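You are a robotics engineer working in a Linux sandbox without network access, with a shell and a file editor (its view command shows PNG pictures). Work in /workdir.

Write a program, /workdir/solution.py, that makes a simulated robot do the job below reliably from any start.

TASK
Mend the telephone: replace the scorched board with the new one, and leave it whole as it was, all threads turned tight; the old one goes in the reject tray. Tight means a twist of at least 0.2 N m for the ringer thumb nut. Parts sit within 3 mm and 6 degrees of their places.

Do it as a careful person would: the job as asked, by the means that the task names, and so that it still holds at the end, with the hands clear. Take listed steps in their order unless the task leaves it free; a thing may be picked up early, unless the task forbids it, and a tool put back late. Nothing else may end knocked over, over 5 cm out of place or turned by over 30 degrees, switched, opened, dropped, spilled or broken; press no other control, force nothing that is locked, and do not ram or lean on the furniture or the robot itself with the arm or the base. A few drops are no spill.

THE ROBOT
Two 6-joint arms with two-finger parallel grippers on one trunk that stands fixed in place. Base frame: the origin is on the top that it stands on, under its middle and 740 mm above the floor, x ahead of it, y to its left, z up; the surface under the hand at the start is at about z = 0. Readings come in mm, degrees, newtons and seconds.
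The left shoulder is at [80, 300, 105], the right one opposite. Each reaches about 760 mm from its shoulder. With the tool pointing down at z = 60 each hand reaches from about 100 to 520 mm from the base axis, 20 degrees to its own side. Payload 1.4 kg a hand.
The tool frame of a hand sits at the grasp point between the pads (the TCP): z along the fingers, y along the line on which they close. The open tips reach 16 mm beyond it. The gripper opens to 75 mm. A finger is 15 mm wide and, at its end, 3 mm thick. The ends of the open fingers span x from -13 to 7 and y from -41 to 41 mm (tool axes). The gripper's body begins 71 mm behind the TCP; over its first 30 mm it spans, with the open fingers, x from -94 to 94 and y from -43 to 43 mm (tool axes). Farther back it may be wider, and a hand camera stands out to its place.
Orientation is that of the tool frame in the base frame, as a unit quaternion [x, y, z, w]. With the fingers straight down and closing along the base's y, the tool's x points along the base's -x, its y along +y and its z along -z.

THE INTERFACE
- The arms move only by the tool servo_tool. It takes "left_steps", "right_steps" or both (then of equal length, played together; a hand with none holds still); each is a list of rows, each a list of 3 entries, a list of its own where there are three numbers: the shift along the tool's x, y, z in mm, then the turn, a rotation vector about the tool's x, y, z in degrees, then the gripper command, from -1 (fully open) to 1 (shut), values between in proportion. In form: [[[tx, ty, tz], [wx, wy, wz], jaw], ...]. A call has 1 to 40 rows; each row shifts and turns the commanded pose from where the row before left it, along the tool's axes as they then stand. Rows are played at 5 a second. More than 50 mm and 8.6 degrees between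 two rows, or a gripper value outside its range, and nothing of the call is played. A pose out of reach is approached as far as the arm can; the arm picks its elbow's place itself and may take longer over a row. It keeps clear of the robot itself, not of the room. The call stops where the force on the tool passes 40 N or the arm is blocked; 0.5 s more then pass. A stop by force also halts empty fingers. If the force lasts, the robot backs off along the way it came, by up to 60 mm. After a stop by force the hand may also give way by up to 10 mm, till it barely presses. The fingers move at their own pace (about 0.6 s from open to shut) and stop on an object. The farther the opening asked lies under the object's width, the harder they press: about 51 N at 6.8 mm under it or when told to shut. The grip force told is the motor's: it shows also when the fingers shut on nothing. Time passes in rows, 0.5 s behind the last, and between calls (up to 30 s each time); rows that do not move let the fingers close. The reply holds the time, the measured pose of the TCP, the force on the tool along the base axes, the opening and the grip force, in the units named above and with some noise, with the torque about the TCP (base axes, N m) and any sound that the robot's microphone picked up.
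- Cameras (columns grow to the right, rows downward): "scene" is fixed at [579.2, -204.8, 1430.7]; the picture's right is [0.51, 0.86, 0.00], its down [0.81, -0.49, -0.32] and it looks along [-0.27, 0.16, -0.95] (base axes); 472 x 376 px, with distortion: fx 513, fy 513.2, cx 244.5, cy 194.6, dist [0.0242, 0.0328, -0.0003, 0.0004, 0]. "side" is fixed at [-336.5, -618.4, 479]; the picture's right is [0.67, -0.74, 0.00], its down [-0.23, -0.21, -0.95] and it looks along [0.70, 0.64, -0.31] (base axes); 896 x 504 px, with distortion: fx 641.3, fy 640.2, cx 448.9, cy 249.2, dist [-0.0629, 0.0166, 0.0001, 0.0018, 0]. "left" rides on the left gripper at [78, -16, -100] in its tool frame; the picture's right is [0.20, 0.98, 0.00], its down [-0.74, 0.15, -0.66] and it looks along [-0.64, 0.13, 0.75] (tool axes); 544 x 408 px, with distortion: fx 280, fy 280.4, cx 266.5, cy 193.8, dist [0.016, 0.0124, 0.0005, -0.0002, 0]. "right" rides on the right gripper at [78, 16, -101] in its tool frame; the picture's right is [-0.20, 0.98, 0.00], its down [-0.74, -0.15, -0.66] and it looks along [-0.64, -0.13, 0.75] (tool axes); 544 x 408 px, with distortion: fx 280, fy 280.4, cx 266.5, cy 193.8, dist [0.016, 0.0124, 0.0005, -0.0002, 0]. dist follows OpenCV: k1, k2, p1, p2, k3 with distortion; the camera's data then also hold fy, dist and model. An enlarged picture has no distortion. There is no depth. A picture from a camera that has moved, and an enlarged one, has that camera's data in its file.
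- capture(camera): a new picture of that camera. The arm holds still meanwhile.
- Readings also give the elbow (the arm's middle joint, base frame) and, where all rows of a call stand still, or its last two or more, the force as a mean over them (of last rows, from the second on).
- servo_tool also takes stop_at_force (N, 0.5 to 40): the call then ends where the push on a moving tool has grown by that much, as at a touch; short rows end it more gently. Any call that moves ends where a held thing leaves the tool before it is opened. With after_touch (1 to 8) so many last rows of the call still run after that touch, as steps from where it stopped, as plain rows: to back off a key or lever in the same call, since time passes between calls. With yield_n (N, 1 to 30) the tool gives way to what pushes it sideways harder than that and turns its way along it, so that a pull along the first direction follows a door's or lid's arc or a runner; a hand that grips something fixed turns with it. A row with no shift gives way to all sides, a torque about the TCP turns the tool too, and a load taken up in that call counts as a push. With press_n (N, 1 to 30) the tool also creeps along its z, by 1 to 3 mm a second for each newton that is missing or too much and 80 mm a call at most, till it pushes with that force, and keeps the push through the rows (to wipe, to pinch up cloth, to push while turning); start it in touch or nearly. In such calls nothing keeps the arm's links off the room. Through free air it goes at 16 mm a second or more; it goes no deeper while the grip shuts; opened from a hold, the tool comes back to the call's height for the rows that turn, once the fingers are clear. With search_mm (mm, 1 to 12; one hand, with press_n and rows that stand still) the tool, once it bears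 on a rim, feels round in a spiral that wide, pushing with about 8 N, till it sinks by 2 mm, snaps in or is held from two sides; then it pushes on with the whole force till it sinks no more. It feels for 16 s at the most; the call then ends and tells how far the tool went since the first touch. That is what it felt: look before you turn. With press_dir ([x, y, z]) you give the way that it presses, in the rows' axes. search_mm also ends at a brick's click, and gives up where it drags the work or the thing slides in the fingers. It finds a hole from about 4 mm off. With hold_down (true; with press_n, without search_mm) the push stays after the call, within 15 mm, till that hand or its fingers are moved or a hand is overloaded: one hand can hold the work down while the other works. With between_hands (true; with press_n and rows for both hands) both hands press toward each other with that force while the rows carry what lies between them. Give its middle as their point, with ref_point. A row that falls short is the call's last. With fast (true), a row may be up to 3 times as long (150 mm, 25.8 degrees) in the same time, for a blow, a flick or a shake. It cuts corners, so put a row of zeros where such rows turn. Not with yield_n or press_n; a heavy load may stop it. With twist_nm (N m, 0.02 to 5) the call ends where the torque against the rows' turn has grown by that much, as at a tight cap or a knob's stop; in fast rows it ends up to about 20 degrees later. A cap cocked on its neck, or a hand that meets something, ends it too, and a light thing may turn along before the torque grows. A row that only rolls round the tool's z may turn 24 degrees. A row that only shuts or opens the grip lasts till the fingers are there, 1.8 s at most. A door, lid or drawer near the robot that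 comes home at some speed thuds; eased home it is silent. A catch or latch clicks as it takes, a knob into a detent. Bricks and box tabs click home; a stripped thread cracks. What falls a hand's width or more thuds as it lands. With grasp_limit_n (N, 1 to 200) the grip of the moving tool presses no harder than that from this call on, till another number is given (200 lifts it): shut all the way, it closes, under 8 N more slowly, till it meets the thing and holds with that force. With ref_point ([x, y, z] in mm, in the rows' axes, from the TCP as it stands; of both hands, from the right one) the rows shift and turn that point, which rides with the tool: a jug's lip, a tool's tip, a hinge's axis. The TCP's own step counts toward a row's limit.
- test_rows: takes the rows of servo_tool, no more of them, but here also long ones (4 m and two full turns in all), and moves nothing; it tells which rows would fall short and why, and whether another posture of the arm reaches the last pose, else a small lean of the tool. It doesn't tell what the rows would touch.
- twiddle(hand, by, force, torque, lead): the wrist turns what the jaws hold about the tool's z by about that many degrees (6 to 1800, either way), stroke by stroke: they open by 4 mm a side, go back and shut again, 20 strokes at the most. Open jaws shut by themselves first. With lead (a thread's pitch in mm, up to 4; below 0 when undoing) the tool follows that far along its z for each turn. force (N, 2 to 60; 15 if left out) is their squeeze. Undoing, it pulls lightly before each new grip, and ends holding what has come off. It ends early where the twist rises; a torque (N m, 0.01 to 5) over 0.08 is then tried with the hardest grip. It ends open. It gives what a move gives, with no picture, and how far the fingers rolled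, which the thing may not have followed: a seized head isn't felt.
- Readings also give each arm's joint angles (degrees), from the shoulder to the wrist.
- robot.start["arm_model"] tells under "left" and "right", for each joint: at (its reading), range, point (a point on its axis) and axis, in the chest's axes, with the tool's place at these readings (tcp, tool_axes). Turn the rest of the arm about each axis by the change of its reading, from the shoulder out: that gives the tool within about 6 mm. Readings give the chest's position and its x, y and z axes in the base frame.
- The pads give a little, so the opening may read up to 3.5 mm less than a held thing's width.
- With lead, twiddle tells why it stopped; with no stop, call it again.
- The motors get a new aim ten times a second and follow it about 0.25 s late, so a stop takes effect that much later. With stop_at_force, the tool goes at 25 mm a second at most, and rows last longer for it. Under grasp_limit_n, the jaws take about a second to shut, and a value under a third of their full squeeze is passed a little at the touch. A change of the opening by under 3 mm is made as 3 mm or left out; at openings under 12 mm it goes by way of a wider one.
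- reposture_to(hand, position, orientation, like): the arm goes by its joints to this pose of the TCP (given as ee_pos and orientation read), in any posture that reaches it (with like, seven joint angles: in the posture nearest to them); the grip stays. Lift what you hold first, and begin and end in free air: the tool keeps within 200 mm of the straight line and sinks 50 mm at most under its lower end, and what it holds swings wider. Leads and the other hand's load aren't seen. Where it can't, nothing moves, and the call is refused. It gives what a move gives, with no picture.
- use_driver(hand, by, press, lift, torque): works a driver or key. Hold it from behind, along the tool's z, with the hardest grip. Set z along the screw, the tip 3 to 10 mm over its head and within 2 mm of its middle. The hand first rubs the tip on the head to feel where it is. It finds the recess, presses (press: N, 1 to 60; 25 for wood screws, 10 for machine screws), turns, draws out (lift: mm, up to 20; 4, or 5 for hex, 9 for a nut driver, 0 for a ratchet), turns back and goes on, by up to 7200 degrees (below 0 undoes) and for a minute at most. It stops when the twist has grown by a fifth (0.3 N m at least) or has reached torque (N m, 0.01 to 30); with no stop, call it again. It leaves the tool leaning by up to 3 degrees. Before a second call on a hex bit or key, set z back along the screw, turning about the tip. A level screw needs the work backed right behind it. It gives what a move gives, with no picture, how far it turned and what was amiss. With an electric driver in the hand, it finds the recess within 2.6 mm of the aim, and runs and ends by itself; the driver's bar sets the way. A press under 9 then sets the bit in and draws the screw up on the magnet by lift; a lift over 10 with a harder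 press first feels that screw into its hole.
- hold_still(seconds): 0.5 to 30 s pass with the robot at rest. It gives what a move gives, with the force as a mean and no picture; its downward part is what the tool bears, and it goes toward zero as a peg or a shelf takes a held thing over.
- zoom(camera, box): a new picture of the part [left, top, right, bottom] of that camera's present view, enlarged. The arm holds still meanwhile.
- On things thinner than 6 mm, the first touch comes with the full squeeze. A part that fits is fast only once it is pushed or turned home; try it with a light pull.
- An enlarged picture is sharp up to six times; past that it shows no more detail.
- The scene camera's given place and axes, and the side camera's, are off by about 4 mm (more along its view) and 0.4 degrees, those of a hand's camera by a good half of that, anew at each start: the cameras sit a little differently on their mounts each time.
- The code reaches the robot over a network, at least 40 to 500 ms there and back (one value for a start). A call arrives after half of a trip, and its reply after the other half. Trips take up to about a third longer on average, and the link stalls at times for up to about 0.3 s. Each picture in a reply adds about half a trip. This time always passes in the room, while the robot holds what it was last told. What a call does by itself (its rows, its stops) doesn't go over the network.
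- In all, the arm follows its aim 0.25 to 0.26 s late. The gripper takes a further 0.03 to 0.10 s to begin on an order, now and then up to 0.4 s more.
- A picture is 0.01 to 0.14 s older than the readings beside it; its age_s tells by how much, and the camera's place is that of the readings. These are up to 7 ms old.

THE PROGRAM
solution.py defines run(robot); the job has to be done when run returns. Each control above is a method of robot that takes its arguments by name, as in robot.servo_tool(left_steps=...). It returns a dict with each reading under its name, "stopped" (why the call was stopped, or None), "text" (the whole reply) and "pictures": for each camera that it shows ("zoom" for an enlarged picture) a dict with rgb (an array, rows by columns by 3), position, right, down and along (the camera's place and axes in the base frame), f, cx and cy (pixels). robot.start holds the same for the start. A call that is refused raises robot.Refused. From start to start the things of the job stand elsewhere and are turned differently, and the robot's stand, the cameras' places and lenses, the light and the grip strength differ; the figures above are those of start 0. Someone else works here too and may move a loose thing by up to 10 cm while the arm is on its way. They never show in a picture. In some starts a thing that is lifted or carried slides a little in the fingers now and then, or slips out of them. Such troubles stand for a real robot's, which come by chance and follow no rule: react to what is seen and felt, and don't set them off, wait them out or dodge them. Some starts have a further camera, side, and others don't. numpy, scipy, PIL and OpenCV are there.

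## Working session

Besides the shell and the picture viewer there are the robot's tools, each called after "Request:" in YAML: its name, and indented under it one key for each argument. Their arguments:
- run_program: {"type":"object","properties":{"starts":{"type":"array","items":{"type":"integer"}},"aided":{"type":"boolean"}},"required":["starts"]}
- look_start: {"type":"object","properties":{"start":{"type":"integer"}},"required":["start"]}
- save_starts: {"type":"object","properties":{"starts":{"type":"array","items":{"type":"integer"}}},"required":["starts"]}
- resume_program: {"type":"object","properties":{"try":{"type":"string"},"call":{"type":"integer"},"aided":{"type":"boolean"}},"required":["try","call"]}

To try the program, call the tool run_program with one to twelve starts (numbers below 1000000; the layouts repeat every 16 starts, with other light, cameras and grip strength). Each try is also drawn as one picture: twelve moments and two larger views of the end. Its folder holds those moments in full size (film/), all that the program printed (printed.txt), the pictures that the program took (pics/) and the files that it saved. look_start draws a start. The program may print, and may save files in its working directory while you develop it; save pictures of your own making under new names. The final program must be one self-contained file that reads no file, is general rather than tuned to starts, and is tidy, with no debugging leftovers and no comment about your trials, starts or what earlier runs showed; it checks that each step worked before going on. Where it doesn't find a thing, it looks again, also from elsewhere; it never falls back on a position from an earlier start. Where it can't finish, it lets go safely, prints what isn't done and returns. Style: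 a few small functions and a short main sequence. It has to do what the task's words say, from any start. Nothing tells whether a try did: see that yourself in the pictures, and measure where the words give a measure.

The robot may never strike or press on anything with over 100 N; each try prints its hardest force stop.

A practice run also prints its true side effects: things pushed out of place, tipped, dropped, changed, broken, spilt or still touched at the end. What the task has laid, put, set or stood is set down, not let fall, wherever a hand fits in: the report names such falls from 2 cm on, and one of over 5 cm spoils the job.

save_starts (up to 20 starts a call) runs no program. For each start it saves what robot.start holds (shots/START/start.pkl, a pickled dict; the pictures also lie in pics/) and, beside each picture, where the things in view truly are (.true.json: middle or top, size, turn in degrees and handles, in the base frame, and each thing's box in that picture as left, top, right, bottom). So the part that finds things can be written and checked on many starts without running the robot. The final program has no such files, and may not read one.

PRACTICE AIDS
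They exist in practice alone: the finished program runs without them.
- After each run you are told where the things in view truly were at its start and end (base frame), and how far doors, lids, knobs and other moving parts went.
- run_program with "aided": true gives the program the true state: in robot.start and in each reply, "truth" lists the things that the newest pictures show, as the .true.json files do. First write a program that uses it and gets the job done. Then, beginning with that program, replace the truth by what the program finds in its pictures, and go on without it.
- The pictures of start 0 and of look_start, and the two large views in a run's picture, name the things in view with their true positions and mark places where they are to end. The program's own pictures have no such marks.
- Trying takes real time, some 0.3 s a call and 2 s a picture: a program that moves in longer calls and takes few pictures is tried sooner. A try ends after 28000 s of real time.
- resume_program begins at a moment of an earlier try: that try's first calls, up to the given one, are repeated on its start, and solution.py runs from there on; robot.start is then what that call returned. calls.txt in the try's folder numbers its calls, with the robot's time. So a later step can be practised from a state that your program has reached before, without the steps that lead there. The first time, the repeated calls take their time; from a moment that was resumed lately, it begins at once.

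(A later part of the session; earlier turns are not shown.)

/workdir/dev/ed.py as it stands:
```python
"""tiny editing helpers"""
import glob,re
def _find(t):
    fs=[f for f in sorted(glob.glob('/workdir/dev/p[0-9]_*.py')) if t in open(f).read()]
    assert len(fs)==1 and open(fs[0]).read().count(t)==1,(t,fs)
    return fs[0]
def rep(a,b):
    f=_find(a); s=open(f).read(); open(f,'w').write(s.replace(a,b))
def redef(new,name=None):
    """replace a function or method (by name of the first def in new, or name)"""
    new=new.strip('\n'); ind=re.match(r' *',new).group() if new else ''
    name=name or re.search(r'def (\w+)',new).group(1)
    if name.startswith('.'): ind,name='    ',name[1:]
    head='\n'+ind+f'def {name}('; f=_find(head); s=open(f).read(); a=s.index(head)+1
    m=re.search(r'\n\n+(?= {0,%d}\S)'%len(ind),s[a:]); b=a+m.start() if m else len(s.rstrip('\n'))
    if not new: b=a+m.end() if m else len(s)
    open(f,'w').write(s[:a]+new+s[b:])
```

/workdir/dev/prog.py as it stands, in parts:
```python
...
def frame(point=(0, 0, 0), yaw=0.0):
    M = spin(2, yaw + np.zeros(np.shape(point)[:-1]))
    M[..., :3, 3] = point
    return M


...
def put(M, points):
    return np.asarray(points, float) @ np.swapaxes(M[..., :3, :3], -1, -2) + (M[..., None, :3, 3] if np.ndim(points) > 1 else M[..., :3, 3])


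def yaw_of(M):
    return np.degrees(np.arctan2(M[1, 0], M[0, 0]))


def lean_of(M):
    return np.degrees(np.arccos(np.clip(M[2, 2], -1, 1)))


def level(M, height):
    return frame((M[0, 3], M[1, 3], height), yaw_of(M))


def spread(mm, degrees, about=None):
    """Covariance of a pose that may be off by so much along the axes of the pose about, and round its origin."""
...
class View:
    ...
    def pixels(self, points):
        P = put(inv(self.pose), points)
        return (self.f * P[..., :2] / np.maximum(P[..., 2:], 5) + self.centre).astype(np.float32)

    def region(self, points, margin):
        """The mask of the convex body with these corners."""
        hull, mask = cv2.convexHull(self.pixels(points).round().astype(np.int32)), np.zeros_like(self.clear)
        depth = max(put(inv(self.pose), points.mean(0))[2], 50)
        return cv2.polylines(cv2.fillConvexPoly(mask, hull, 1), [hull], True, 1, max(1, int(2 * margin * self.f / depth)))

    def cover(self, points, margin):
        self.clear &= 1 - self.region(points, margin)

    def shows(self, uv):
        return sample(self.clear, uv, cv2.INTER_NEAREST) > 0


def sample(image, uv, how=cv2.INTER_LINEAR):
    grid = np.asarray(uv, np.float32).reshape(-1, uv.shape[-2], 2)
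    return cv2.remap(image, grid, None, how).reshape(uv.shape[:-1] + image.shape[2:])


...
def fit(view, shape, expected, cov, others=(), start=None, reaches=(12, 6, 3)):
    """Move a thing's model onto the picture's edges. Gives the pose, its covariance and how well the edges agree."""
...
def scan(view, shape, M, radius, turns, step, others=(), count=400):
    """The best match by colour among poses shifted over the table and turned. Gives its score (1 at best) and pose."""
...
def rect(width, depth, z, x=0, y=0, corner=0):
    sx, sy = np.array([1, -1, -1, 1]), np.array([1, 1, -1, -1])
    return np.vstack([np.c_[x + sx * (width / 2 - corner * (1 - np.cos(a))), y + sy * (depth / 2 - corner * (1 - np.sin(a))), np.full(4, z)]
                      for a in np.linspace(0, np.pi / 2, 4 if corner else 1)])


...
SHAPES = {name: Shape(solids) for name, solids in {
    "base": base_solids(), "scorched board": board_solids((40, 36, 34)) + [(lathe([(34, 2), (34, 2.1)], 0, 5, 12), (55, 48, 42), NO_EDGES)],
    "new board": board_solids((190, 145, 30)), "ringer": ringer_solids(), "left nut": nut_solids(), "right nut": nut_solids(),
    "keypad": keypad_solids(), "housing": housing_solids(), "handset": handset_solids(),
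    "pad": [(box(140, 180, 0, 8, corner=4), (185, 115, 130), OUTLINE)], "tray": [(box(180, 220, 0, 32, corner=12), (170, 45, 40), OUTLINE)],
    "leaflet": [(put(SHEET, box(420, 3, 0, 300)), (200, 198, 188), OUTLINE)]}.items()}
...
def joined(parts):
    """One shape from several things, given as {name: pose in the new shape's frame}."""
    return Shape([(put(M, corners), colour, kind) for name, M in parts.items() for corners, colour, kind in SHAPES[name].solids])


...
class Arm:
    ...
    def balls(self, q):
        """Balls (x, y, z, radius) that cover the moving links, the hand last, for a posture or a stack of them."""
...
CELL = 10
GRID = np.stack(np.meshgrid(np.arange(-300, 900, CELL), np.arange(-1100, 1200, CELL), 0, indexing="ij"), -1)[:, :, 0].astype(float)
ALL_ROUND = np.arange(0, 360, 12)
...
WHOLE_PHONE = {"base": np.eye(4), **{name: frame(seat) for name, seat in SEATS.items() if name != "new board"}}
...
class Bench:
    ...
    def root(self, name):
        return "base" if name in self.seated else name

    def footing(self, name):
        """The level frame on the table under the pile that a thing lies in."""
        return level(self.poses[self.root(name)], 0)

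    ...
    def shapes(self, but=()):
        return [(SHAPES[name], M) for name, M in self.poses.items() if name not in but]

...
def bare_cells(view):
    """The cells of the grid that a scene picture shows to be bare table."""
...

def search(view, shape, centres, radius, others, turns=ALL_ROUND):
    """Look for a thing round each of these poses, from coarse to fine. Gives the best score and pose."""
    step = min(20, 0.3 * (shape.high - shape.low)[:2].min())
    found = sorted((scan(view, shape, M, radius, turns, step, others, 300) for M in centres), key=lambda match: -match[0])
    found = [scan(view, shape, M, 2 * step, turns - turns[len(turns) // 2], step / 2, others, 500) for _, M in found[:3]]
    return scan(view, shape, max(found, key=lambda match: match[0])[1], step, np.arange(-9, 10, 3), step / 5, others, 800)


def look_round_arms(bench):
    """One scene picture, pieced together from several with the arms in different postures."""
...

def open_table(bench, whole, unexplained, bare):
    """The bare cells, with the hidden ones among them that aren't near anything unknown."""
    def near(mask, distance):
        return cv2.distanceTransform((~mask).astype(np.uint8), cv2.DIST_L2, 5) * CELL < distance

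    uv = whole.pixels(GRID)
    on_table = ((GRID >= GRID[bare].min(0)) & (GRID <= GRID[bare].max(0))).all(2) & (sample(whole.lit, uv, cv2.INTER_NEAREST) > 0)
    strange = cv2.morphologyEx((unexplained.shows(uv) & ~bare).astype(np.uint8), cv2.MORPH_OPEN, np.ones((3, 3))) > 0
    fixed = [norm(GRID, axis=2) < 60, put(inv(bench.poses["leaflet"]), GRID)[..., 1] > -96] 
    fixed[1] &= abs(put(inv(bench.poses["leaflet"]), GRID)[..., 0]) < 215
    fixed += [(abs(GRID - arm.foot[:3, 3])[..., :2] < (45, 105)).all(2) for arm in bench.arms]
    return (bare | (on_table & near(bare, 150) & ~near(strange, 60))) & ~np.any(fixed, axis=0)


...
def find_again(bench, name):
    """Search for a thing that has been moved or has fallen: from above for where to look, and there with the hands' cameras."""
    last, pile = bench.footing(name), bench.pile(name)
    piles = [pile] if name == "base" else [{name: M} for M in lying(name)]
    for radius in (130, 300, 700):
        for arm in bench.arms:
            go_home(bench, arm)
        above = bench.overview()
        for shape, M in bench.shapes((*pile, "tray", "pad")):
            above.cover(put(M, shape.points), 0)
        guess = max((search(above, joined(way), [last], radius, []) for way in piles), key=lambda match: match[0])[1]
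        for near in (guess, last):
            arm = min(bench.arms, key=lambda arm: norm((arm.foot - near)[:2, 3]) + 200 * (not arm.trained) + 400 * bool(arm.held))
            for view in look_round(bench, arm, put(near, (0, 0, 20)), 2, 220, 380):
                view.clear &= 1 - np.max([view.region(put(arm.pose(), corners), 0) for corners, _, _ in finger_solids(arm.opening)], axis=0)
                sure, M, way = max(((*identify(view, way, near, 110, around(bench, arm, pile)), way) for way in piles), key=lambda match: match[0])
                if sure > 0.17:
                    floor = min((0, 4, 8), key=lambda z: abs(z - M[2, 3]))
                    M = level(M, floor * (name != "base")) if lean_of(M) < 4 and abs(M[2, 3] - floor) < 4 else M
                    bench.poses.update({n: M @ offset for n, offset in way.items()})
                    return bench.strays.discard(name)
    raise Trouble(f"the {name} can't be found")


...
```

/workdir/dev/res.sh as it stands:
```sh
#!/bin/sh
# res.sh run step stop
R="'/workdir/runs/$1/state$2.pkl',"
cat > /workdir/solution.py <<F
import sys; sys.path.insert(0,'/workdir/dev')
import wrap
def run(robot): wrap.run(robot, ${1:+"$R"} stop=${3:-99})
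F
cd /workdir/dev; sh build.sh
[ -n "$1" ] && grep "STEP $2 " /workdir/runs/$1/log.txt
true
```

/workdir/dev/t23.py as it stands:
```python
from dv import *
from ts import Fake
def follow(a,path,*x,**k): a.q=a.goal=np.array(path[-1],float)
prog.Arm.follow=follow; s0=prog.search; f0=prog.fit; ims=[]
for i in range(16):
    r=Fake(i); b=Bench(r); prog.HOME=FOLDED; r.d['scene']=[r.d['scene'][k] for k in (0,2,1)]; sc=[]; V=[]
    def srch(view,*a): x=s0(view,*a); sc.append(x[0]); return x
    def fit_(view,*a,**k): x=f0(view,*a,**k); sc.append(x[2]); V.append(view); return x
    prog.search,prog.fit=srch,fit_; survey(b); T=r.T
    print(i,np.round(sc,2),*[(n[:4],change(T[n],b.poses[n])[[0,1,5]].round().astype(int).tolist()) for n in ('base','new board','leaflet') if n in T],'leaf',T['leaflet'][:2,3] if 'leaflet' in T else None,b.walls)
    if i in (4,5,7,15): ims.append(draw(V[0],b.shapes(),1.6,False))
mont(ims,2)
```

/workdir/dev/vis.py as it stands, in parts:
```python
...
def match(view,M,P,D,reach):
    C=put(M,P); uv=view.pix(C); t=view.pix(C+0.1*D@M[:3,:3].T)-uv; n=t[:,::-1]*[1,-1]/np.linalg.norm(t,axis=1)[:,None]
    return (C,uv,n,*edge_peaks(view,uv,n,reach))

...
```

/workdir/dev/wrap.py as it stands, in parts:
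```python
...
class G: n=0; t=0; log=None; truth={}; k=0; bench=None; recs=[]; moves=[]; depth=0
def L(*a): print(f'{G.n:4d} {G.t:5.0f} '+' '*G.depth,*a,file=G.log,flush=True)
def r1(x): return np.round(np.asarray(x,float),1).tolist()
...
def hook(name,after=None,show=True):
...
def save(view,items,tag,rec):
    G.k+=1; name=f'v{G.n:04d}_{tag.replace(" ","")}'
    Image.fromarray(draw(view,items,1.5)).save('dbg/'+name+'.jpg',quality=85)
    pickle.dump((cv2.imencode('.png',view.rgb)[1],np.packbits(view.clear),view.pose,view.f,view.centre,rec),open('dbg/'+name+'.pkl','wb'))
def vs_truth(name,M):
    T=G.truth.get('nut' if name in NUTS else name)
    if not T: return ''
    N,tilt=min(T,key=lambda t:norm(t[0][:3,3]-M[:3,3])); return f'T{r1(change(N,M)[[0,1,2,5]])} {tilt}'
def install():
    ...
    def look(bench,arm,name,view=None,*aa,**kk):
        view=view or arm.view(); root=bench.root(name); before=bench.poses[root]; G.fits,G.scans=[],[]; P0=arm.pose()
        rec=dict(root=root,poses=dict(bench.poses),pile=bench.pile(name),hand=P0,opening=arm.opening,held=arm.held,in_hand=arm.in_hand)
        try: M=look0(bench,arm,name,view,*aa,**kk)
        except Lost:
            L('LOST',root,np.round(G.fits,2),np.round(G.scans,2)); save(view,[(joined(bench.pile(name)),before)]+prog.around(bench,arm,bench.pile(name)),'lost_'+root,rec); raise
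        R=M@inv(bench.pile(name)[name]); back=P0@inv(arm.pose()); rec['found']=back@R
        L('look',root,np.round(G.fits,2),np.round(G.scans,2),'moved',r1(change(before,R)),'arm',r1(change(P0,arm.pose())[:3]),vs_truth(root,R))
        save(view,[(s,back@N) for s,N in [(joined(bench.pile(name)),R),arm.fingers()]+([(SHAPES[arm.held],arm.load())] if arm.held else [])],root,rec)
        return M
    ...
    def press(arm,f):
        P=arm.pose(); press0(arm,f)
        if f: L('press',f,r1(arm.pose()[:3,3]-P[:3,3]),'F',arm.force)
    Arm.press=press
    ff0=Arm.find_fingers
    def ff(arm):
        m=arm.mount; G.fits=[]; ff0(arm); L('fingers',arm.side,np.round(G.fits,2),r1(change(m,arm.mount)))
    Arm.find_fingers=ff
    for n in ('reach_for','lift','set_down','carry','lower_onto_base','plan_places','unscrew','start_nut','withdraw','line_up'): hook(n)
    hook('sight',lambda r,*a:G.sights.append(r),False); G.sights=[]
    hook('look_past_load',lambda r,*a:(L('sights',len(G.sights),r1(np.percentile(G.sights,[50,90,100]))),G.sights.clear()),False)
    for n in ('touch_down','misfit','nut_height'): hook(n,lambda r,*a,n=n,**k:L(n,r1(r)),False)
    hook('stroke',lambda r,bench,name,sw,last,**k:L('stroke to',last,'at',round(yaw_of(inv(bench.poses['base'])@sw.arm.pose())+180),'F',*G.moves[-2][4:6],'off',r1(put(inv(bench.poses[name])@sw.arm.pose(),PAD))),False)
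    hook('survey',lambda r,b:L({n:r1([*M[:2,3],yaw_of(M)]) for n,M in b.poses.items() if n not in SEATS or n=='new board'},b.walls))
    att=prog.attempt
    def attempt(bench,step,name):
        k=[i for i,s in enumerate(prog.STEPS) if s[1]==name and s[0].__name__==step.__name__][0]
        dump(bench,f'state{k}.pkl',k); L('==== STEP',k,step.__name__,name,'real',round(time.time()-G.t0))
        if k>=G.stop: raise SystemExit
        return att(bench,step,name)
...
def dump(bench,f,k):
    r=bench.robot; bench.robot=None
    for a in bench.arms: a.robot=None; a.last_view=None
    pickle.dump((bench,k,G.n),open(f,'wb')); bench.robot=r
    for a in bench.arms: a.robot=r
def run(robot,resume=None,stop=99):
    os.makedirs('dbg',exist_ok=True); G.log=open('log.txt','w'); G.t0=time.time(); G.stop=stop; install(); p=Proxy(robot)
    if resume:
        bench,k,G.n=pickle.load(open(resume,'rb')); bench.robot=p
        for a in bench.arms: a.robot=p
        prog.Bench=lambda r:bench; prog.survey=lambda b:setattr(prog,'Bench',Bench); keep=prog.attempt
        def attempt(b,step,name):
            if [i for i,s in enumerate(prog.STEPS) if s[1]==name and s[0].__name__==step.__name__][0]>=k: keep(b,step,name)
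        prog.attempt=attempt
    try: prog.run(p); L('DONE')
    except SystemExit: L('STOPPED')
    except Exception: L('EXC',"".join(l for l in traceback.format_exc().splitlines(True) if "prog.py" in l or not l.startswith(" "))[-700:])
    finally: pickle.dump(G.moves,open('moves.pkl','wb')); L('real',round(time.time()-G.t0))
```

View /tmp/a.png

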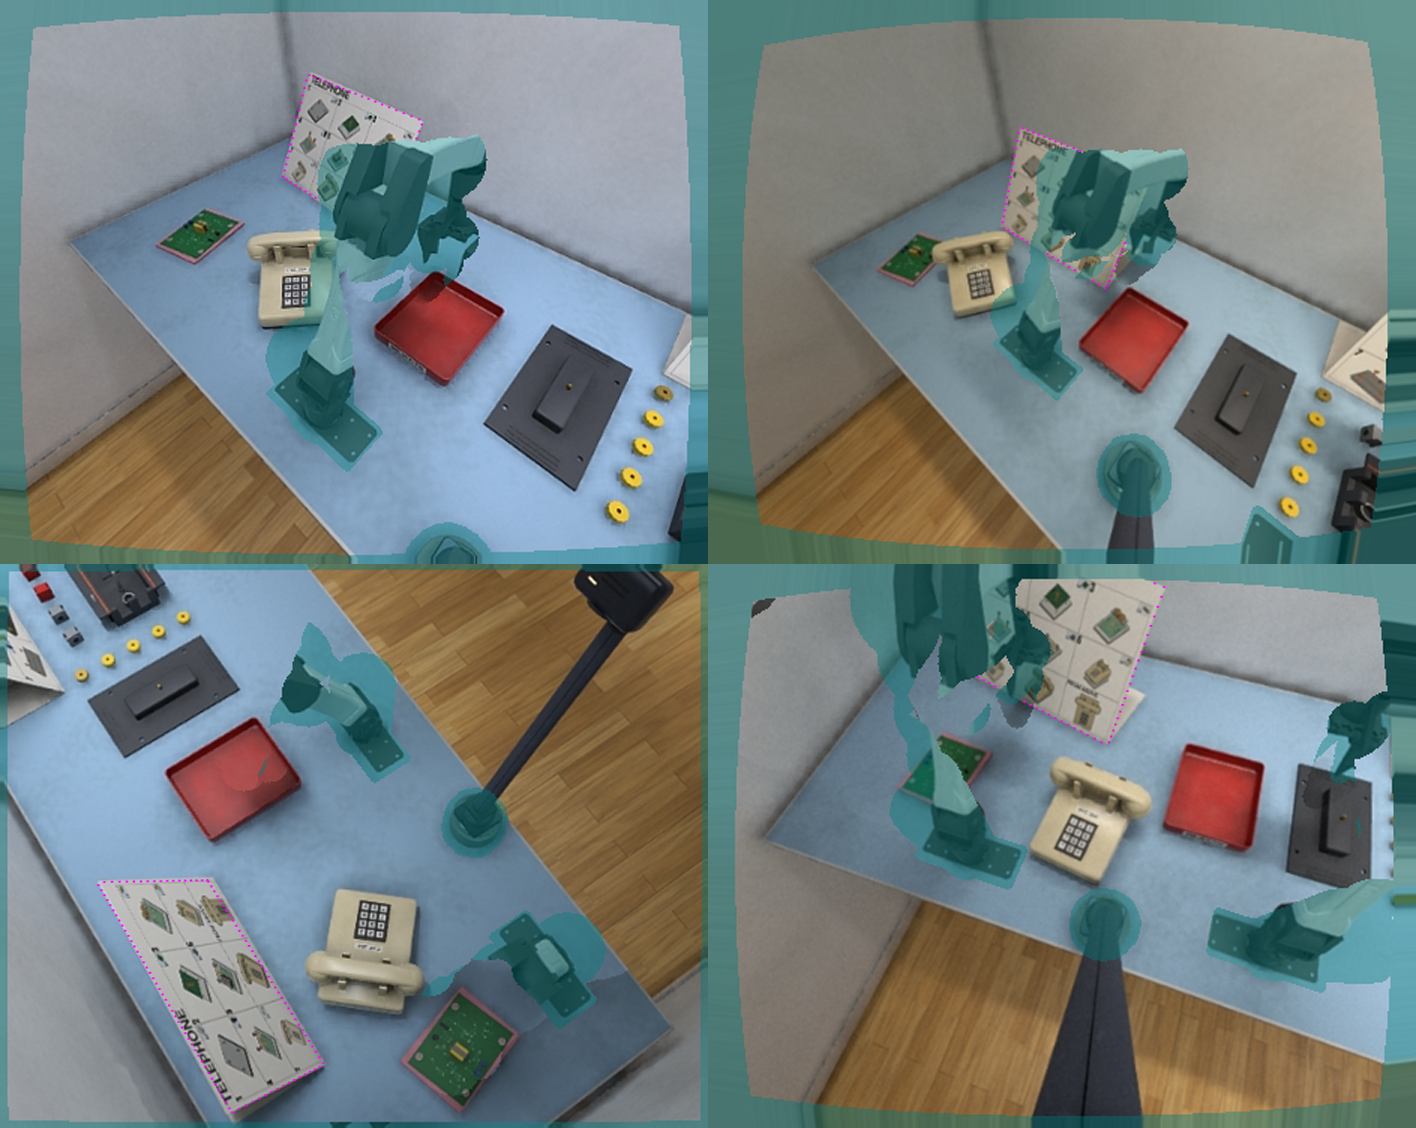

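```bash
cd /workdir/dev && cat > e1.py <<'E'
from ed import *
redef('''
def open_table(bench, whole, unexplained, bare):
    """The bare cells, with the hidden ones among them that aren't near anything unknown."""
    def near(mask, distance):
        return cv2.distanceTransform((~mask).astype(np.uint8), cv2.DIST_L2, 5) * CELL < distance

    uv, by_leaflet = whole.pixels(GRID), put(inv(bench.poses["leaflet"]), GRID)
    on_table = ((GRID >= GRID[bare].min(0)) & (GRID <= GRID[bare].max(0))).all(2) & (sample(whole.lit, uv, cv2.INTER_NEAREST) > 0)
    strange = cv2.morphologyEx((unexplained.shows(uv) & ~bare).astype(np.uint8), cv2.MORPH_OPEN, np.ones((3, 3))) > 0
    taken = [norm(GRID, axis=2) < 60, (abs(by_leaflet[..., 0]) < 215) & (by_leaflet[..., 1] > -96)]
    taken += [(abs(GRID - arm.foot[:3, 3])[..., :2] < (45, 105)).all(2) for arm in bench.arms]
    return (bare | (on_table & near(bare, 150) & ~near(strange, 60))) & ~np.any(taken, axis=0)
''')
redef('''
def find_leaflet(bench, whole, view):
    """The leaflet stands behind the telephone, often half hidden: take the place where both its colour and its edges fit best."""
    shape, others, middle = SHAPES["leaflet"], bench.shapes(), (bench.walls[0] - 160, bench.poses["base"][1, 3], 0)
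    guesses = [scan(view, shape, frame((0, y, 0)) @ frame(middle, -90), 150, [turn], 12, others, 300)
               for y, turn in product((-200, 0, 200), range(-20, 21, 5))]
    matches = [fit(whole, shape, M, spread((40, 40, 0.1), (0.01, 0.01, 5)), others, reaches=(16, 10, 6, 3))
               for _, M in sorted(guesses, key=lambda guess: -guess[0])[:14]]
    return level(max(matches, key=lambda match: match[2] * scan(view, shape, match[0], 0, [0], 2, others)[0])[0], 0)


def survey(bench):
    """Find the things, the bare table and the walls at its far edges. What doesn't show well is noted to be searched for."""
    reach = np.vstack([arm.balls(arm.q) for arm in bench.arms])
    whole = look_round_arms(bench)
    bare, view = bare_cells(whole), copy(whole)
    low, high = GRID[bare].min(0), GRID[bare].max(0)
    bench.walls = np.maximum(high[:2], (reach[:, :2] + reach[:, 3:]).max(0))
    view.clear = view.clear & view.region(rect(*(high - low)[:2], 0, *(high + low)[:2] / 2), 0)
    tiles = [frame((x, y, 0)) for x in (130, 400) for y in np.arange(-540, 1000, 270)]
    for pile in ({"tray": np.eye(4)}, {"pad": np.eye(4), "new board": frame((0, 0, 8))}, WHOLE_PHONE):
        shape = joined(pile)
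        score, M = search(view, shape, tiles, 200, bench.shapes())
        M = level(fit(whole, shape, M, spread((15, 15, 0.1), (0.01, 0.01, 6)), bench.shapes(), reaches=(10, 6, 3))[0], 0)
        bench.poses.update({name: M @ offset for name, offset in pile.items()})
        bench.strays |= {bench.root(name) for name in pile if score < 0.5}
        view.cover(put(M, shape.points), 15)
    board = fit(whole, SHAPES["new board"], bench.poses["new board"], spread((5, 5, 0.1), (0.01, 0.01, 4)), reaches=(4, 3))[0]
    bench.poses.update({"new board": level(board, 8), "leaflet": find_leaflet(bench, whole, view)})
    view.cover(put(bench.poses["leaflet"], SHAPES["leaflet"].points), 15)
    bench.headroom = np.where(open_table(bench, whole, view, bare), 999, 0)
''','survey')
rep('''def search(view, shape, centres, radius, others, turns=ALL_ROUND):''','''def search(view, shape, centres, radius, others):''')
rep('''scan(view, shape, M, radius, turns, step, others, 300) for M in centres''','''scan(view, shape, M, radius, ALL_ROUND, step, others, 300) for M in centres''')
rep('''scan(view, shape, M, 2 * step, turns - turns[len(turns) // 2], step / 2, others, 500)''','''scan(view, shape, M, 2 * step, ALL_ROUND, step / 2, others, 500)''')
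rep('''if lean_of(M) < 4 and abs(M[2, 3] - floor) < 4 else M''','''if not arm.trained or lean_of(M) < 4 and abs(M[2, 3] - floor) < 4 else M''')
E
python e1.py; python - <<'E'
import re
s=open('/workdir/dev/wrap.py').read()
s=s.replace("before=bench.poses[root];","before=bench.footing(name);")
s=s.replace("def run(robot,resume=None,stop=99):","def q(v): return ([round(max(v),2),len(v)] if len(v)>4 else np.round(v,2).tolist())\ndef run(robot,resume=None,stop=99):")
s=s.replace("np.round(G.fits,2)","q(G.fits)").replace("np.round(G.scans,2)","q(G.scans)")
s=s.replace("L('look',root,q(G.fits),","L('look',root,q(G.fits),round(G.fits[-1],2),")
s=s.replace("vs_truth(root,R))","vs_truth(root,R@bench.pile(name)[root]))")
s=s.replace("'withdraw','line_up'): hook(n)","'withdraw','line_up','back_off','find_again','approach','inspect','leave','take_hold','train'): hook(n)\n    prog.print=lambda *a:(L('PRINT',*a),print(*a))\n    hook('identify',lambda r,view,pile,near,rad,others:(L('identify',round(r[0],2),r1([*r[1][:3,3],yaw_of(r[1]),lean_of(r[1])])),save(view,[(joined(pile),r[1])],'ident',dict(pile=pile,near=near,found=r[1]))),False)")
s=s.replace("""k=[i for i,s in enumerate(prog.STEPS) if s[1]==name and s[0].__name__==step.__name__][0]
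        dump""","""if G.depth: return att(bench,step,name)
        k=[i for i,s in enumerate(prog.STEPS) if s[1]==name and s[0].__name__==step.__name__][0]
        dump""")
s=s.replace("if [i for i,s in enumerate(prog.STEPS) if s[1]==name and s[0].__name__==step.__name__][0]>=k:","if G.depth or [i for i,s in enumerate(prog.STEPS) if s[1]==name and s[0].__name__==step.__name__][0]>=k:")
s=s.replace("'real',round(time.time()-G.t0))\n        if k>=G.stop","'real',round(time.time()-G.t0),'cpu',round(time.process_time()))\n        if k>=G.stop")
s=s.replace("""    for a in bench.arms: a.robot=None; a.last_view=None
""","""    for a in bench.arms: a.robot=None
""")
s=s.replace("finally: pickle.dump(G.moves,open('moves.pkl','wb')); L('real',round(time.time()-G.t0))","finally: pickle.dump(G.moves,open('moves.pkl','wb')); L('real',round(time.time()-G.t0),'cpu',round(time.process_time()),'MB',__import__('resource').getrusage(0).ru_maxrss//1000)")
open('/workdir/dev/wrap.py','w').write(s)
E
sh res.sh; python t23.py | cut -c1-150; df -h /workdir | tail -1; du -sh /workdir/runs; free -m
```

```text
0 [0.82 0.64 0.79 0.5  0.85 0.32 0.61 0.48 0.48 0.48 0.48 0.48 0.48 0.48 0.48 0.48 0.48 0.15 0.15 0.48 0.13] ('base', [12, 2, 0]) ('new ', [14, 1, 0])
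1 [0.82 0.58 0.78 0.58 0.83 0.45 0.66 0.47 0.47 0.47 0.47 0.46 0.46 0.47 0.46 0.47 0.47 0.46 0.47 0.25 0.4 ] ('base', [6, 5, -1]) ('new ', [1, 11, -1]
2 [0.83 0.65 0.76 0.4  0.72 0.4  0.49 0.36 0.35 0.39 0.34 0.39 0.41 0.33 0.41 0.36 0.41 0.36 0.39 0.38 0.41] ('base', [2, 9, -1]) ('new ', [-3, 1, 0])
3 [0.82 0.63 0.77 0.5  0.74 0.46 0.6  0.35 0.36 0.4  0.41 0.41 0.4  0.38 0.38 0.4  0.4  0.4  0.39 0.36 0.4 ] ('base', [0, 12, 0]) ('new ', [-10, 11, 0
4 [0.82 0.7  0.76 0.56 0.79 0.49 0.67 0.41 0.41 0.41 0.41 0.42 0.16 0.41 0.13 0.14 0.43 0.41 0.34 0.41 0.16] ('base', [-2, 6, -1]) ('new ', [-6, 2, 0]
5 [0.87 0.68 0.77 0.54 0.82 0.41 0.57 0.33 0.27 0.49 0.34 0.48 0.43 0.31 0.39 0.45 0.44 0.47 0.09 0.13 0.49] ('base', [3, 9, 0]) ('new ', [-6, 14, 0])
6 [0.8  0.58 0.76 0.55 0.8  0.4  0.64 0.49 0.49 0.49 0.49 0.42 0.49 0.48 0.49 0.42 0.21 0.49 0.12 0.48 0.49] ('base', [3, 1, 0]) ('new ', [1, 5, 0]) (
7 [0.84 0.65 0.66 0.35 0.74 0.37 0.44 0.43 0.19 0.44 0.43 0.43 0.19 0.39 0.39 0.34 0.4  0.44 0.42 0.44 0.42] ('base', [1, 4, 0]) ('new ', [4, 2, -1]) 
8 [0.83 0.46 0.77 0.51 0.83 0.37 0.61 0.36 0.36 0.36 0.36 0.36 0.36 0.22 0.36 0.36 0.36 0.21 0.14 0.22 0.21] ('base', [-2, 3, 0]) ('new ', [-1, 3, -1]
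9 [0.81 0.61 0.72 0.53 0.81 0.36 0.66 0.3  0.31 0.31 0.31 0.3  0.31 0.3  0.3  0.3  0.16 0.3  0.31 0.12 0.13] ('base', [-2, -14, 0]) ('new ', [1, -8, 0
10 [0.81 0.53 0.8  0.54 0.83 0.42 0.65 0.46 0.46 0.46 0.46 0.46 0.46 0.46 0.46 0.46 0.46 0.46 0.46 0.35 0.16] ('base', [-7, -1, 0]) ('new ', [-7, -3, 
11 [0.83 0.42 0.8  0.51 0.84 0.43 0.61 0.46 0.46 0.46 0.46 0.46 0.46 0.46 0.46 0.46 0.32 0.16 0.46 0.15 0.14] ('base', [4, 1, 0]) ('new ', [7, 2, 0]) 
12 [0.83 0.63 0.78 0.48 0.74 0.32 0.61 0.41 0.41 0.41 0.4  0.41 0.41 0.39 0.37 0.38 0.06 0.06 0.05 0.06 0.07] ('base', [2, 8, -1]) ('new ', [-1, 2, -1
13 [0.82 0.4  0.8  0.52 0.86 0.43 0.63 0.39 0.39 0.39 0.39 0.39 0.39 0.39 0.39 0.44 0.2  0.44 0.18 0.22 0.12] ('base', [-3, 3, 0]) ('new ', [0, 4, 0])
14 [0.85 0.79 0.82 0.52 0.75 0.36 0.65 0.16 0.65 0.65 0.15 0.65 0.65 0.65 0.15 0.15 0.15 0.15 0.65 0.65 0.22] ('base', [-2, 12, 1]) ('new ', [5, 11, 0
15 [0.85 0.51 0.75 0.4  0.77 0.33 0.56 0.09 0.42 0.25 0.1  0.07 0.41 0.42 0.11 0.36 0.42 0.42 0.4  0.39 0.36] ('base', [-4, 12, 1]) ('new ', [0, 4, 2]
/dev/vda        252G  2.5G   79G   3% /
930M	/workdir/runs
               total        used        free      shared  buff/cache   available
Mem:            3984         319        3477          13         411        3665
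Swap:              0           0           0
```

Request:
run_program:
  starts: [0,1,2,4,5,7,11,13]
  aided: true

```text
start 0: the program ran to its end; ended at 1758 s after 943 calls; force stops 0; side effects: none; picture: runs/032_start0/film.png
truly, at the start (base frame, mm): telephone base middle [270.0, 72.0, 16.0], turned -91.0 degrees; new board middle [262.0, 423.0, 20.0], turned -88.0 degrees; telephone keypad middle [220.0, 73.0, 41.0], turned -91.0 degrees; telephone handset middle [322.0, 71.0, 95.0], turned -91.0 degrees; telephone housing middle [270.0, 72.0, 62.0], turned -91.0 degrees; reject tray top [345.0, -250.0, 4.0], turned -90.0 degrees; reject tray middle [345.0, -250.0, 16.0], turned -90.0 degrees; leaflet middle [576.0, 180.0, 133.0], turned -87.0 degrees; antistatic pad middle [262.0, 422.0, 4.0], turned -91.0 degrees; closure cover middle [365.0, -505.0, 22.0], turned 0.0 degrees; cover thumb nut middle [359.0, -640.0, 8.0], turned 90.0 degrees; tray thumb nut middle [485.0, -640.0, 8.0], turned 90.0 degrees; cover thumb nut middle [297.0, -640.0, 8.0], turned 90.0 degrees; cover thumb nut middle [235.0, -640.0, 8.0], turned 90.0 degrees
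truly, at the end (base frame, mm): telephone base middle [269.0, 72.0, 16.0], turned -90.0 degrees; new board middle [273.0, 71.0, 30.0], turned -90.0 degrees; telephone keypad middle [219.0, 71.0, 41.0], turned -89.0 degrees; telephone handset middle [320.0, 72.0, 95.0], turned -89.0 degrees; telephone housing middle [269.0, 72.0, 62.0], turned -89.0 degrees; scorched board middle [347.0, -248.0, 16.0], turned -90.0 degrees; reject tray top [345.0, -250.0, 4.0], turned -90.0 degrees; reject tray middle [345.0, -250.0, 16.0], turned -90.0 degrees; antistatic pad middle [261.0, 422.0, 4.0], turned -91.0 degrees; closure cover middle [365.0, -505.0, 22.0], turned 0.0 degrees; cover thumb nut middle [235.0, -640.0, 8.0], turned 90.0 degrees; leaflet middle [581.0, 172.0, 133.0], turned -88.0 degrees; cover thumb nut middle [297.0, -640.0, 8.0], turned 90.0 degrees; cover thumb nut middle [359.0, -640.0, 8.0], turned 90.0 degrees; cover thumb nut middle [421.0, -640.0, 8.0], turned 90.0 degrees

start 1: the program ran to its end; ended at 363 s after 166 calls; force stops 0; side effects: none; picture: runs/032_start1/film.png
truly, at the start (base frame, mm): telephone base middle [264.0, -190.0, 16.0], turned -58.0 degrees; new board middle [330.0, 234.0, 20.0], turned -95.0 degrees; telephone keypad middle [221.0, -216.0, 41.0], turned -58.0 degrees; telephone handset middle [308.0, -163.0, 95.0], turned -58.0 degrees; telephone housing middle [264.0, -190.0, 62.0], turned -58.0 degrees; reject tray top [295.0, -450.0, 4.0], turned -90.0 degrees; antistatic pad middle [330.0, 234.0, 4.0], turned -98.0 degrees; leaflet middle [520.0, -111.0, 133.0], turned -87.0 degrees; reject tray middle [295.0, -450.0, 16.0], turned -90.0 degrees; closure cover middle [315.0, -705.0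, 22.0], turned 0.0 degrees
truly, at the end (base frame, mm): telephone base middle [264.0, -190.0, 16.0], turned -58.0 degrees; new board middle [194.0, 46.0, 12.0], turned -57.0 degrees; telephone keypad middle [221.0, -216.0, 41.0], turned -58.0 degrees; telephone handset middle [25.0, -683.0, 24.0], turned 0.0 degrees; telephone housing middle [264.0, -190.0, 62.0], turned -58.0 degrees; reject tray top [295.0, -450.0, 4.0], turned -90.0 degrees; antistatic pad middle [330.0, 234.0, 4.0], turned -98.0 degrees; reject tray middle [295.0, -450.0, 16.0], turned -90.0 degrees; leaflet middle [520.0, -111.0, 133.0], turned -87.0 degrees
handset: the base is not to be seen
housing: the base is not to be seen
housing: the base is not to be seen
housing: the base is not to be seen
housing: the base is not to be seen
housing: the base is not to be seen
housing: the base is not to be seen
gave up on the housing; not done: put aside (housing), put aside (keypad), put aside (left nut), put aside (right nut), put aside (ringer), reject (scorched board), put back (new board), put back (ringer), screw on (left nut), screw on (right nut), put back (keypad), put back (housing), put back (handset)

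start 2: the program ran to its end; ended at 256 s after 127 calls; force stops 0; side effects: none; picture: runs/032_start2/film.png
truly, at the start (base frame, mm): telephone base middle [266.0, 94.0, 16.0], turned -58.0 degrees; new board middle [282.0, 376.0, 20.0], turned -98.0 degrees; telephone keypad middle [223.0, 68.0, 41.0], turned -58.0 degrees; telephone handset middle [310.0, 121.0, 95.0], turned -58.0 degrees; telephone housing middle [266.0, 94.0, 62.0], turned -58.0 degrees; reject tray top [345.0, -250.0, 4.0], turned -90.0 degrees; reject tray middle [345.0, -250.0, 16.0], turned -90.0 degrees; antistatic pad middle [282.0, 376.0, 4.0], turned -101.0 degrees; closure cover middle [365.0, -505.0, 22.0], turned 0.0 degrees; leaflet middle [614.0, 170.0, 133.0], turned -86.0 degrees; cover thumb nut middle [359.0, -640.0, 8.0], turned 90.0 degrees; tray thumb nut middle [485.0, -640.0, 8.0], turned 90.0 degrees; cover thumb nut middle [297.0, -640.0, 8.0], turned 90.0 degrees; cover thumb nut middle [235.0, -640.0, 8.0], turned 90.0 degrees
truly, at the end (base frame, mm): telephone base middle [266.0, 94.0, 16.0], turned -58.0 degrees; new board middle [282.0, 376.0, 20.0], turned -98.0 degrees; telephone keypad middle [223.0, 68.0, 41.0], turned -58.0 degrees; telephone handset middle [448.0, 327.0, 24.0], turned 78.0 degrees; telephone housing middle [266.0, 94.0, 62.0], turned -58.0 degrees; reject tray top [345.0, -250.0, 4.0], turned -90.0 degrees; antistatic pad middle [282.0, 376.0, 4.0], turned -101.0 degrees; reject tray middle [345.0, -250.0, 16.0], turned -90.0 degrees; closure cover middle [365.0, -505.0, 22.0], turned 0.0 degrees; cover thumb nut middle [235.0, -640.0, 8.0], turned 90.0 degrees; cover thumb nut middle [297.0, -640.0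, 8.0], turned 90.0 degrees; leaflet middle [614.0, 170.0, 133.0], turned -86.0 degrees; cover thumb nut middle [359.0, -640.0, 8.0], turned 90.0 degrees; cover thumb nut middle [421.0, -640.0, 8.0], turned 90.0 degrees
housing: the base is not to be seen
housing: the base is not to be seen
housing: the base is not to be seen
housing: the base is not to be seen
housing: the base is not to be seen
housing: the base is not to be seen
gave up on the housing; not done: put aside (housing), put aside (keypad), put aside (left nut), put aside (right nut), put aside (ringer), reject (scorched board), put back (new board), put back (ringer), screw on (left nut), screw on (right nut), put back (keypad), put back (housing), put back (handset)

start 4: the program ran to its end; ended at 247 s after 104 calls; force stops 0; side effects: none; picture: runs/032_start4/film.png
truly, at the start (base frame, mm): telephone base middle [290.0, 490.0, 16.0], turned -34.0 degrees; new board middle [198.0, 726.0, 20.0], turned -74.0 degrees; telephone keypad middle [262.0, 449.0, 41.0], turned -34.0 degrees; telephone handset middle [320.0, 533.0, 95.0], turned -34.0 degrees; telephone housing middle [290.0, 490.0, 62.0], turned -34.0 degrees; reject tray top [345.0, 50.0, 4.0], turned -90.0 degrees; cover thumb nut middle [421.0, -340.0, 8.0], turned 90.0 degrees; cover thumb nut middle [359.0, -340.0, 8.0], turned 90.0 degrees; antistatic pad middle [198.0, 725.0, 4.0], turned -77.0 degrees; tray thumb nut middle [485.0, -340.0, 8.0], turned 90.0 degrees; closure cover middle [365.0, -205.0, 22.0], turned 0.0 degrees; cover thumb nut middle [297.0, -340.0, 8.0], turned 90.0 degrees; cover thumb nut middle [235.0, -340.0, 8.0], turned 90.0 degrees; leaflet middle [629.0, -540.0, 133.0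], turned -90.0 degrees; reject tray middle [345.0, 50.0, 16.0], turned -90.0 degrees
truly, at the end (base frame, mm): telephone base middle [290.0, 490.0, 16.0], turned -34.0 degrees; new board middle [198.0, 726.0, 20.0], turned -74.0 degrees; bell ringer middle [325.0, 541.0, 31.0], turned -34.0 degrees; telephone keypad middle [262.0, 449.0, 41.0], turned -34.0 degrees; telephone handset middle [54.0, 572.0, 24.0], turned -84.0 degrees; ringer thumb nut middle [283.0, 571.0, 40.0], turned -34.0 degrees; ringer thumb nut middle [369.0, 513.0, 40.0], turned -34.0 degrees; telephone housing middle [291.0, 256.0, 50.0], turned -80.0 degrees; scorched board middle [293.0, 494.0, 30.0], turned -34.0 degrees; reject tray top [345.0, 50.0, 4.0], turned -90.0 degrees; cover thumb nut middle [235.0, -340.0, 8.0], turned 90.0 degrees; cover thumb nut middle [297.0, -340.0, 8.0], turned 90.0 degrees; cover thumb nut middle [359.0, -340.0, 8.0], turned 90.0 degrees; closure cover middle [365.0, -205.0, 22.0], turned 0.0 degrees; cover thumb nut middle [421.0, -340.0, 8.0], turned 90.0 degrees; tray thumb nut middle [485.0, -340.0, 8.0], turned 90.0 degrees
housing: the housing is not to be seen
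housing: the housing is not to be seen
housing: the housing is not to be seen
housing: the housing is not to be seen
housing: the housing is not to be seen
housing: the housing is not to be seen
gave up on the housing; not done: put aside (housing), put aside (keypad), put aside (left nut), put aside (right nut), put aside (ringer), reject (scorched board), put back (new board), put back (ringer), screw on (left nut), screw on (right nut), put back (keypad), put back (housing), put back (handset)

start 5: the program ran to its end; ended at 1685 s after 886 calls; force stops 0; side effects: tel housing is still touched; picture: runs/032_start5/film.png
truly, at the start (base frame, mm): telephone base middle [225.0, 547.0, 16.0], turned -44.0 degrees; new board middle [181.0, 888.0, 20.0], turned -75.0 degrees; telephone keypad middle [190.0, 511.0, 41.0], turned -44.0 degrees; telephone handset middle [261.0, 585.0, 95.0], turned -44.0 degrees; telephone housing middle [225.0, 547.0, 62.0], turned -44.0 degrees; reject tray top [345.0, 250.0, 4.0], turned -90.0 degrees; reject tray middle [345.0, 250.0, 16.0], turned -90.0 degrees; cover thumb nut middle [421.0, -140.0, 8.0], turned 90.0 degrees; cover thumb nut middle [359.0, -140.0, 8.0], turned 90.0 degrees; tray thumb nut middle [485.0, -140.0, 8.0], turned 90.0 degrees; cover thumb nut middle [297.0, -140.0, 8.0], turned 90.0 degrees; leaflet middle [629.0, -340.0, 133.0], turned -90.0 degrees; cover thumb nut middle [235.0, -140.0, 8.0], turned 90.0 degrees; earth link middle [420.0, -555.0, 20.0], turned -90.0 degrees; desiccant cartridge middle [495.0, -555.0, 23.0], turned 90.0 degrees; splice tray middle [285.0, -555.0, 5.0], turned 1.0 degrees
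truly, at the end (base frame, mm): telephone base middle [230.0, 545.0, 16.0], turned -41.0 degrees; new board middle [234.0, 549.0, 30.0], turned -42.0 degrees; bell ringer middle [272.0, 592.0, 31.0], turned -42.0 degrees; telephone keypad middle [197.0, 507.0, 41.0], turned -41.0 degrees; telephone handset middle [168.0, 113.0, 24.0], turned 83.0 degrees; ringer thumb nut middle [233.0, 627.0, 40.0], turned 142.0 degrees; ringer thumb nut middle [311.0, 558.0, 40.0], turned 111.0 degrees; telephone housing middle [604.0, 290.0, 112.0], turned 179.0 degrees; scorched board middle [348.0, 253.0, 16.0], turned 90.0 degrees; reject tray top [345.0, 250.0, 4.0], turned -90.0 degrees; cover thumb nut middle [235.0, -140.0, 8.0], turned 90.0 degrees; cover thumb nut middle [297.0, -140.0, 8.0], turned 90.0 degrees; reject tray middle [345.0, 250.0, 16.0], turned -90.0 degrees; cover thumb nut middle [359.0, -140.0, 8.0], turned 90.0 degrees; cover thumb nut middle [421.0, -140.0, 8.0], turned 90.0 degrees; splice tray middle [285.0, -555.0, 5.0], turned 1.0 degrees
housing: the fingers met something on the way to the housing
  r = _umath_linalg.det(a, signature=signature)

start 7: the program ran to its end; ended at 1714 s after 834 calls; force stops 0; side effects: tel board is still touched; picture: runs/032_start7/film.png
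truly, at the start (base frame, mm): telephone base middle [126.0, 576.0, 16.0], turned -33.0 degrees; new board middle [57.0, 805.0, 20.0], turned -73.0 degrees; telephone keypad middle [98.0, 534.0, 41.0], turned -33.0 degrees; telephone handset middle [155.0, 619.0, 95.0], turned -33.0 degrees; telephone housing middle [126.0, 576.0, 62.0], turned -33.0 degrees; reject tray top [245.0, 150.0, 4.0], turned -90.0 degrees; tray thumb nut middle [385.0, -240.0, 8.0], turned 90.0 degrees; cover thumb nut middle [321.0, -240.0, 8.0], turned 90.0 degrees; cover thumb nut middle [259.0, -240.0, 8.0], turned 90.0 degrees; leaflet middle [529.0, -440.0, 133.0], turned -90.0 degrees; reject tray middle [245.0, 150.0, 16.0], turned -90.0 degrees; cover thumb nut middle [197.0, -240.0, 8.0], turned 90.0 degrees; closure cover middle [265.0, -105.0, 22.0], turned 0.0 degrees; leaflet middle [414.0, 505.0, 133.0], turned -89.0 degrees; cover thumb nut middle [135.0, -240.0, 8.0], turned 90.0 degrees
truly, at the end (base frame, mm): telephone base middle [127.0, 573.0, 16.0], turned -34.0 degrees; new board middle [235.0, 498.0, 161.0], turned -70.0 degrees; bell ringer middle [-76.0, 678.0, 12.0], turned 99.0 degrees; telephone keypad middle [-71.0, 520.0, 21.0], turned -82.0 degrees; telephone handset middle [243.0, 394.0, 24.0], turned -99.0 degrees; ringer thumb nut middle [18.0, 629.0, 18.0], turned 151.0 degrees; telephone housing middle [491.0, 137.0, 50.0], turned 176.0 degrees; scorched board middle [241.0, 146.0, 16.0], turned -90.0 degrees; reject tray top [245.0, 150.0, 4.0], turned -90.0 degrees; leaflet middle [414.0, 505.0, 133.0], turned -89.0 degrees; cover thumb nut middle [197.0, -240.0, 8.0], turned 90.0 degrees; cover thumb nut middle [259.0, -240.0, 8.0], turned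 90.0 degrees; cover thumb nut middle [135.0, -240.0, 8.0], turned 90.0 degrees; cover thumb nut middle [321.0, -240.0, 8.0], turned 90.0 degrees; tray thumb nut middle [385.0, -240.0, 8.0], turned 90.0 degrees; closure cover middle [265.0, -105.0, 22.0], turned 0.0 degrees
ringer: the ringer is not to be seen
ringer: the ringer is not to be seen
new board: the fingers met something on the way to the new board
new board: the base is not to be seen
new board: the base can't be found
new board: the base can't be found
new board: the base can't be found
new board: the base can't be found
gave up on the new board; not done: put back (new board), put back (ringer), screw on (left nut), screw on (right nut), put back (keypad), put back (housing), put back (handset)
new board: the base can't be found
new board: the base can't be found
new board: the base can't be found
new board: the base can't be found
new board: the base can't be found
new board: the base can't be found
the left hand isn't clear: gave up on the new board

start 11: the program ran to its end; ended at 1778 s after 908 calls; force stops 0; side effects: none; picture: runs/032_start11/film.png
truly, at the start (base frame, mm): telephone base middle [312.0, 204.0, 16.0], turned -76.0 degrees; new board middle [422.0, 503.0, 20.0], turned -93.0 degrees; telephone keypad middle [264.0, 192.0, 41.0], turned -76.0 degrees; telephone handset middle [363.0, 217.0, 95.0], turned -76.0 degrees; telephone housing middle [312.0, 204.0, 62.0], turned -76.0 degrees; reject tray top [345.0, -250.0, 4.0], turned -90.0 degrees; reject tray middle [345.0, -250.0, 16.0], turned -90.0 degrees; leaflet middle [592.0, 164.0, 133.0], turned -85.0 degrees; antistatic pad middle [421.0, 503.0, 4.0], turned -96.0 degrees; closure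 cover middle [365.0, -505.0, 22.0], turned 0.0 degrees; cover thumb nut middle [359.0, -640.0, 8.0], turned 90.0 degrees; tray thumb nut middle [485.0, -640.0, 8.0], turned 90.0 degrees; cover thumb nut middle [297.0, -640.0, 8.0], turned 90.0 degrees; cover thumb nut middle [235.0, -640.0, 8.0], turned 90.0 degrees
truly, at the end (base frame, mm): telephone base middle [313.0, 208.0, 16.0], turned -78.0 degrees; new board middle [317.0, 210.0, 30.0], turned -78.0 degrees; telephone keypad middle [264.0, 197.0, 41.0], turned -77.0 degrees; telephone handset middle [362.0, 219.0, 95.0], turned -76.0 degrees; telephone housing middle [313.0, 208.0, 62.0], turned -77.0 degrees; scorched board middle [347.0, -254.0, 16.0], turned 90.0 degrees; reject tray top [345.0, -250.0, 4.0], turned -90.0 degrees; reject tray middle [345.0, -250.0, 16.0], turned -90.0 degrees; closure cover middle [365.0, -505.0, 22.0], turned 0.0 degrees; antistatic pad middle [422.0, 503.0, 4.0], turned -96.0 degrees; cover thumb nut middle [235.0, -640.0, 8.0], turned 90.0 degrees; leaflet middle [592.0, 164.0, 133.0], turned -85.0 degrees; cover thumb nut middle [297.0, -640.0, 8.0], turned 90.0 degrees; cover thumb nut middle [359.0, -640.0, 8.0], turned 90.0 degrees; cover thumb nut middle [421.0, -640.0, 8.0], turned 90.0 degrees
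handset: there is no room on the table
handset: there is no room on the table
handset: there is no room on the table
handset: there is no room on the table
handset: there is no room on the table
handset: there is no room on the table
gave up on the handset; not done: put back (handset)

start 13: the program ran to its end; ended at 1323 s after 646 calls; force stops 0; side effects: none; picture: runs/032_start13/film.png
truly, at the start (base frame, mm): telephone base middle [350.0, 4.0, 16.0], turned -141.0 degrees; new board middle [378.0, 294.0, 20.0], turned -97.0 degrees; telephone keypad middle [318.0, 43.0, 41.0], turned -141.0 degrees; telephone handset middle [383.0, -36.0, 95.0], turned -141.0 degrees; telephone housing middle [350.0, 4.0, 62.0], turned -141.0 degrees; reject tray top [345.0, -450.0, 4.0], turned -90.0 degrees; antistatic pad middle [378.0, 294.0, 4.0], turned -100.0 degrees; reject tray middle [345.0, -450.0, 16.0], turned -90.0 degrees; leaflet middle [623.0, -125.0, 133.0], turned -94.0 degrees; closure cover middle [365.0, -705.0, 22.0], turned 0.0 degrees
truly, at the end (base frame, mm): telephone base middle [362.0, 4.0, 16.0], turned -147.0 degrees; new board middle [378.0, 294.0, 20.0], turned -97.0 degrees; bell ringer middle [158.0, -594.0, 12.0], turned 65.0 degrees; telephone keypad middle [197.0, 178.0, 21.0], turned -97.0 degrees; telephone handset middle [84.0, -491.0, 24.0], turned 36.0 degrees; ringer thumb nut middle [212.0, 292.0, 18.0], turned -39.0 degrees; ringer thumb nut middle [155.0, -1.0, 18.0], turned -27.0 degrees; telephone housing middle [247.0, -184.0, 50.0], turned -138.0 degrees; scorched board middle [345.0, -453.0, 16.0], turned 90.0 degrees; reject tray top [345.0, -450.0, 4.0], turned -90.0 degrees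; antistatic pad middle [378.0, 294.0, 4.0], turned -100.0 degrees; reject tray middle [345.0, -450.0, 16.0], turned -90.0 degrees; leaflet middle [623.0, -125.0, 133.0], turned -94.0 degrees
left nut: the turning of the left nut was stopped: stopped in row 16 (left hand): the held thing left the tool; the commanded pose is now the measured one
scorched board: the scorched board is not to be seen
scorched board: the scorched board can't be found
scorched board: the scorched board can't be found
scorched board: the scorched board can't be found
scorched board: the scorched board can't be found
scorched board: the scorched board can't be found
gave up on the scorched board; not done: reject (scorched board), put back (new board), put back (ringer), screw on (left nut), screw on (right nut), put back (keypad), put back (housing), put back (handset)
```

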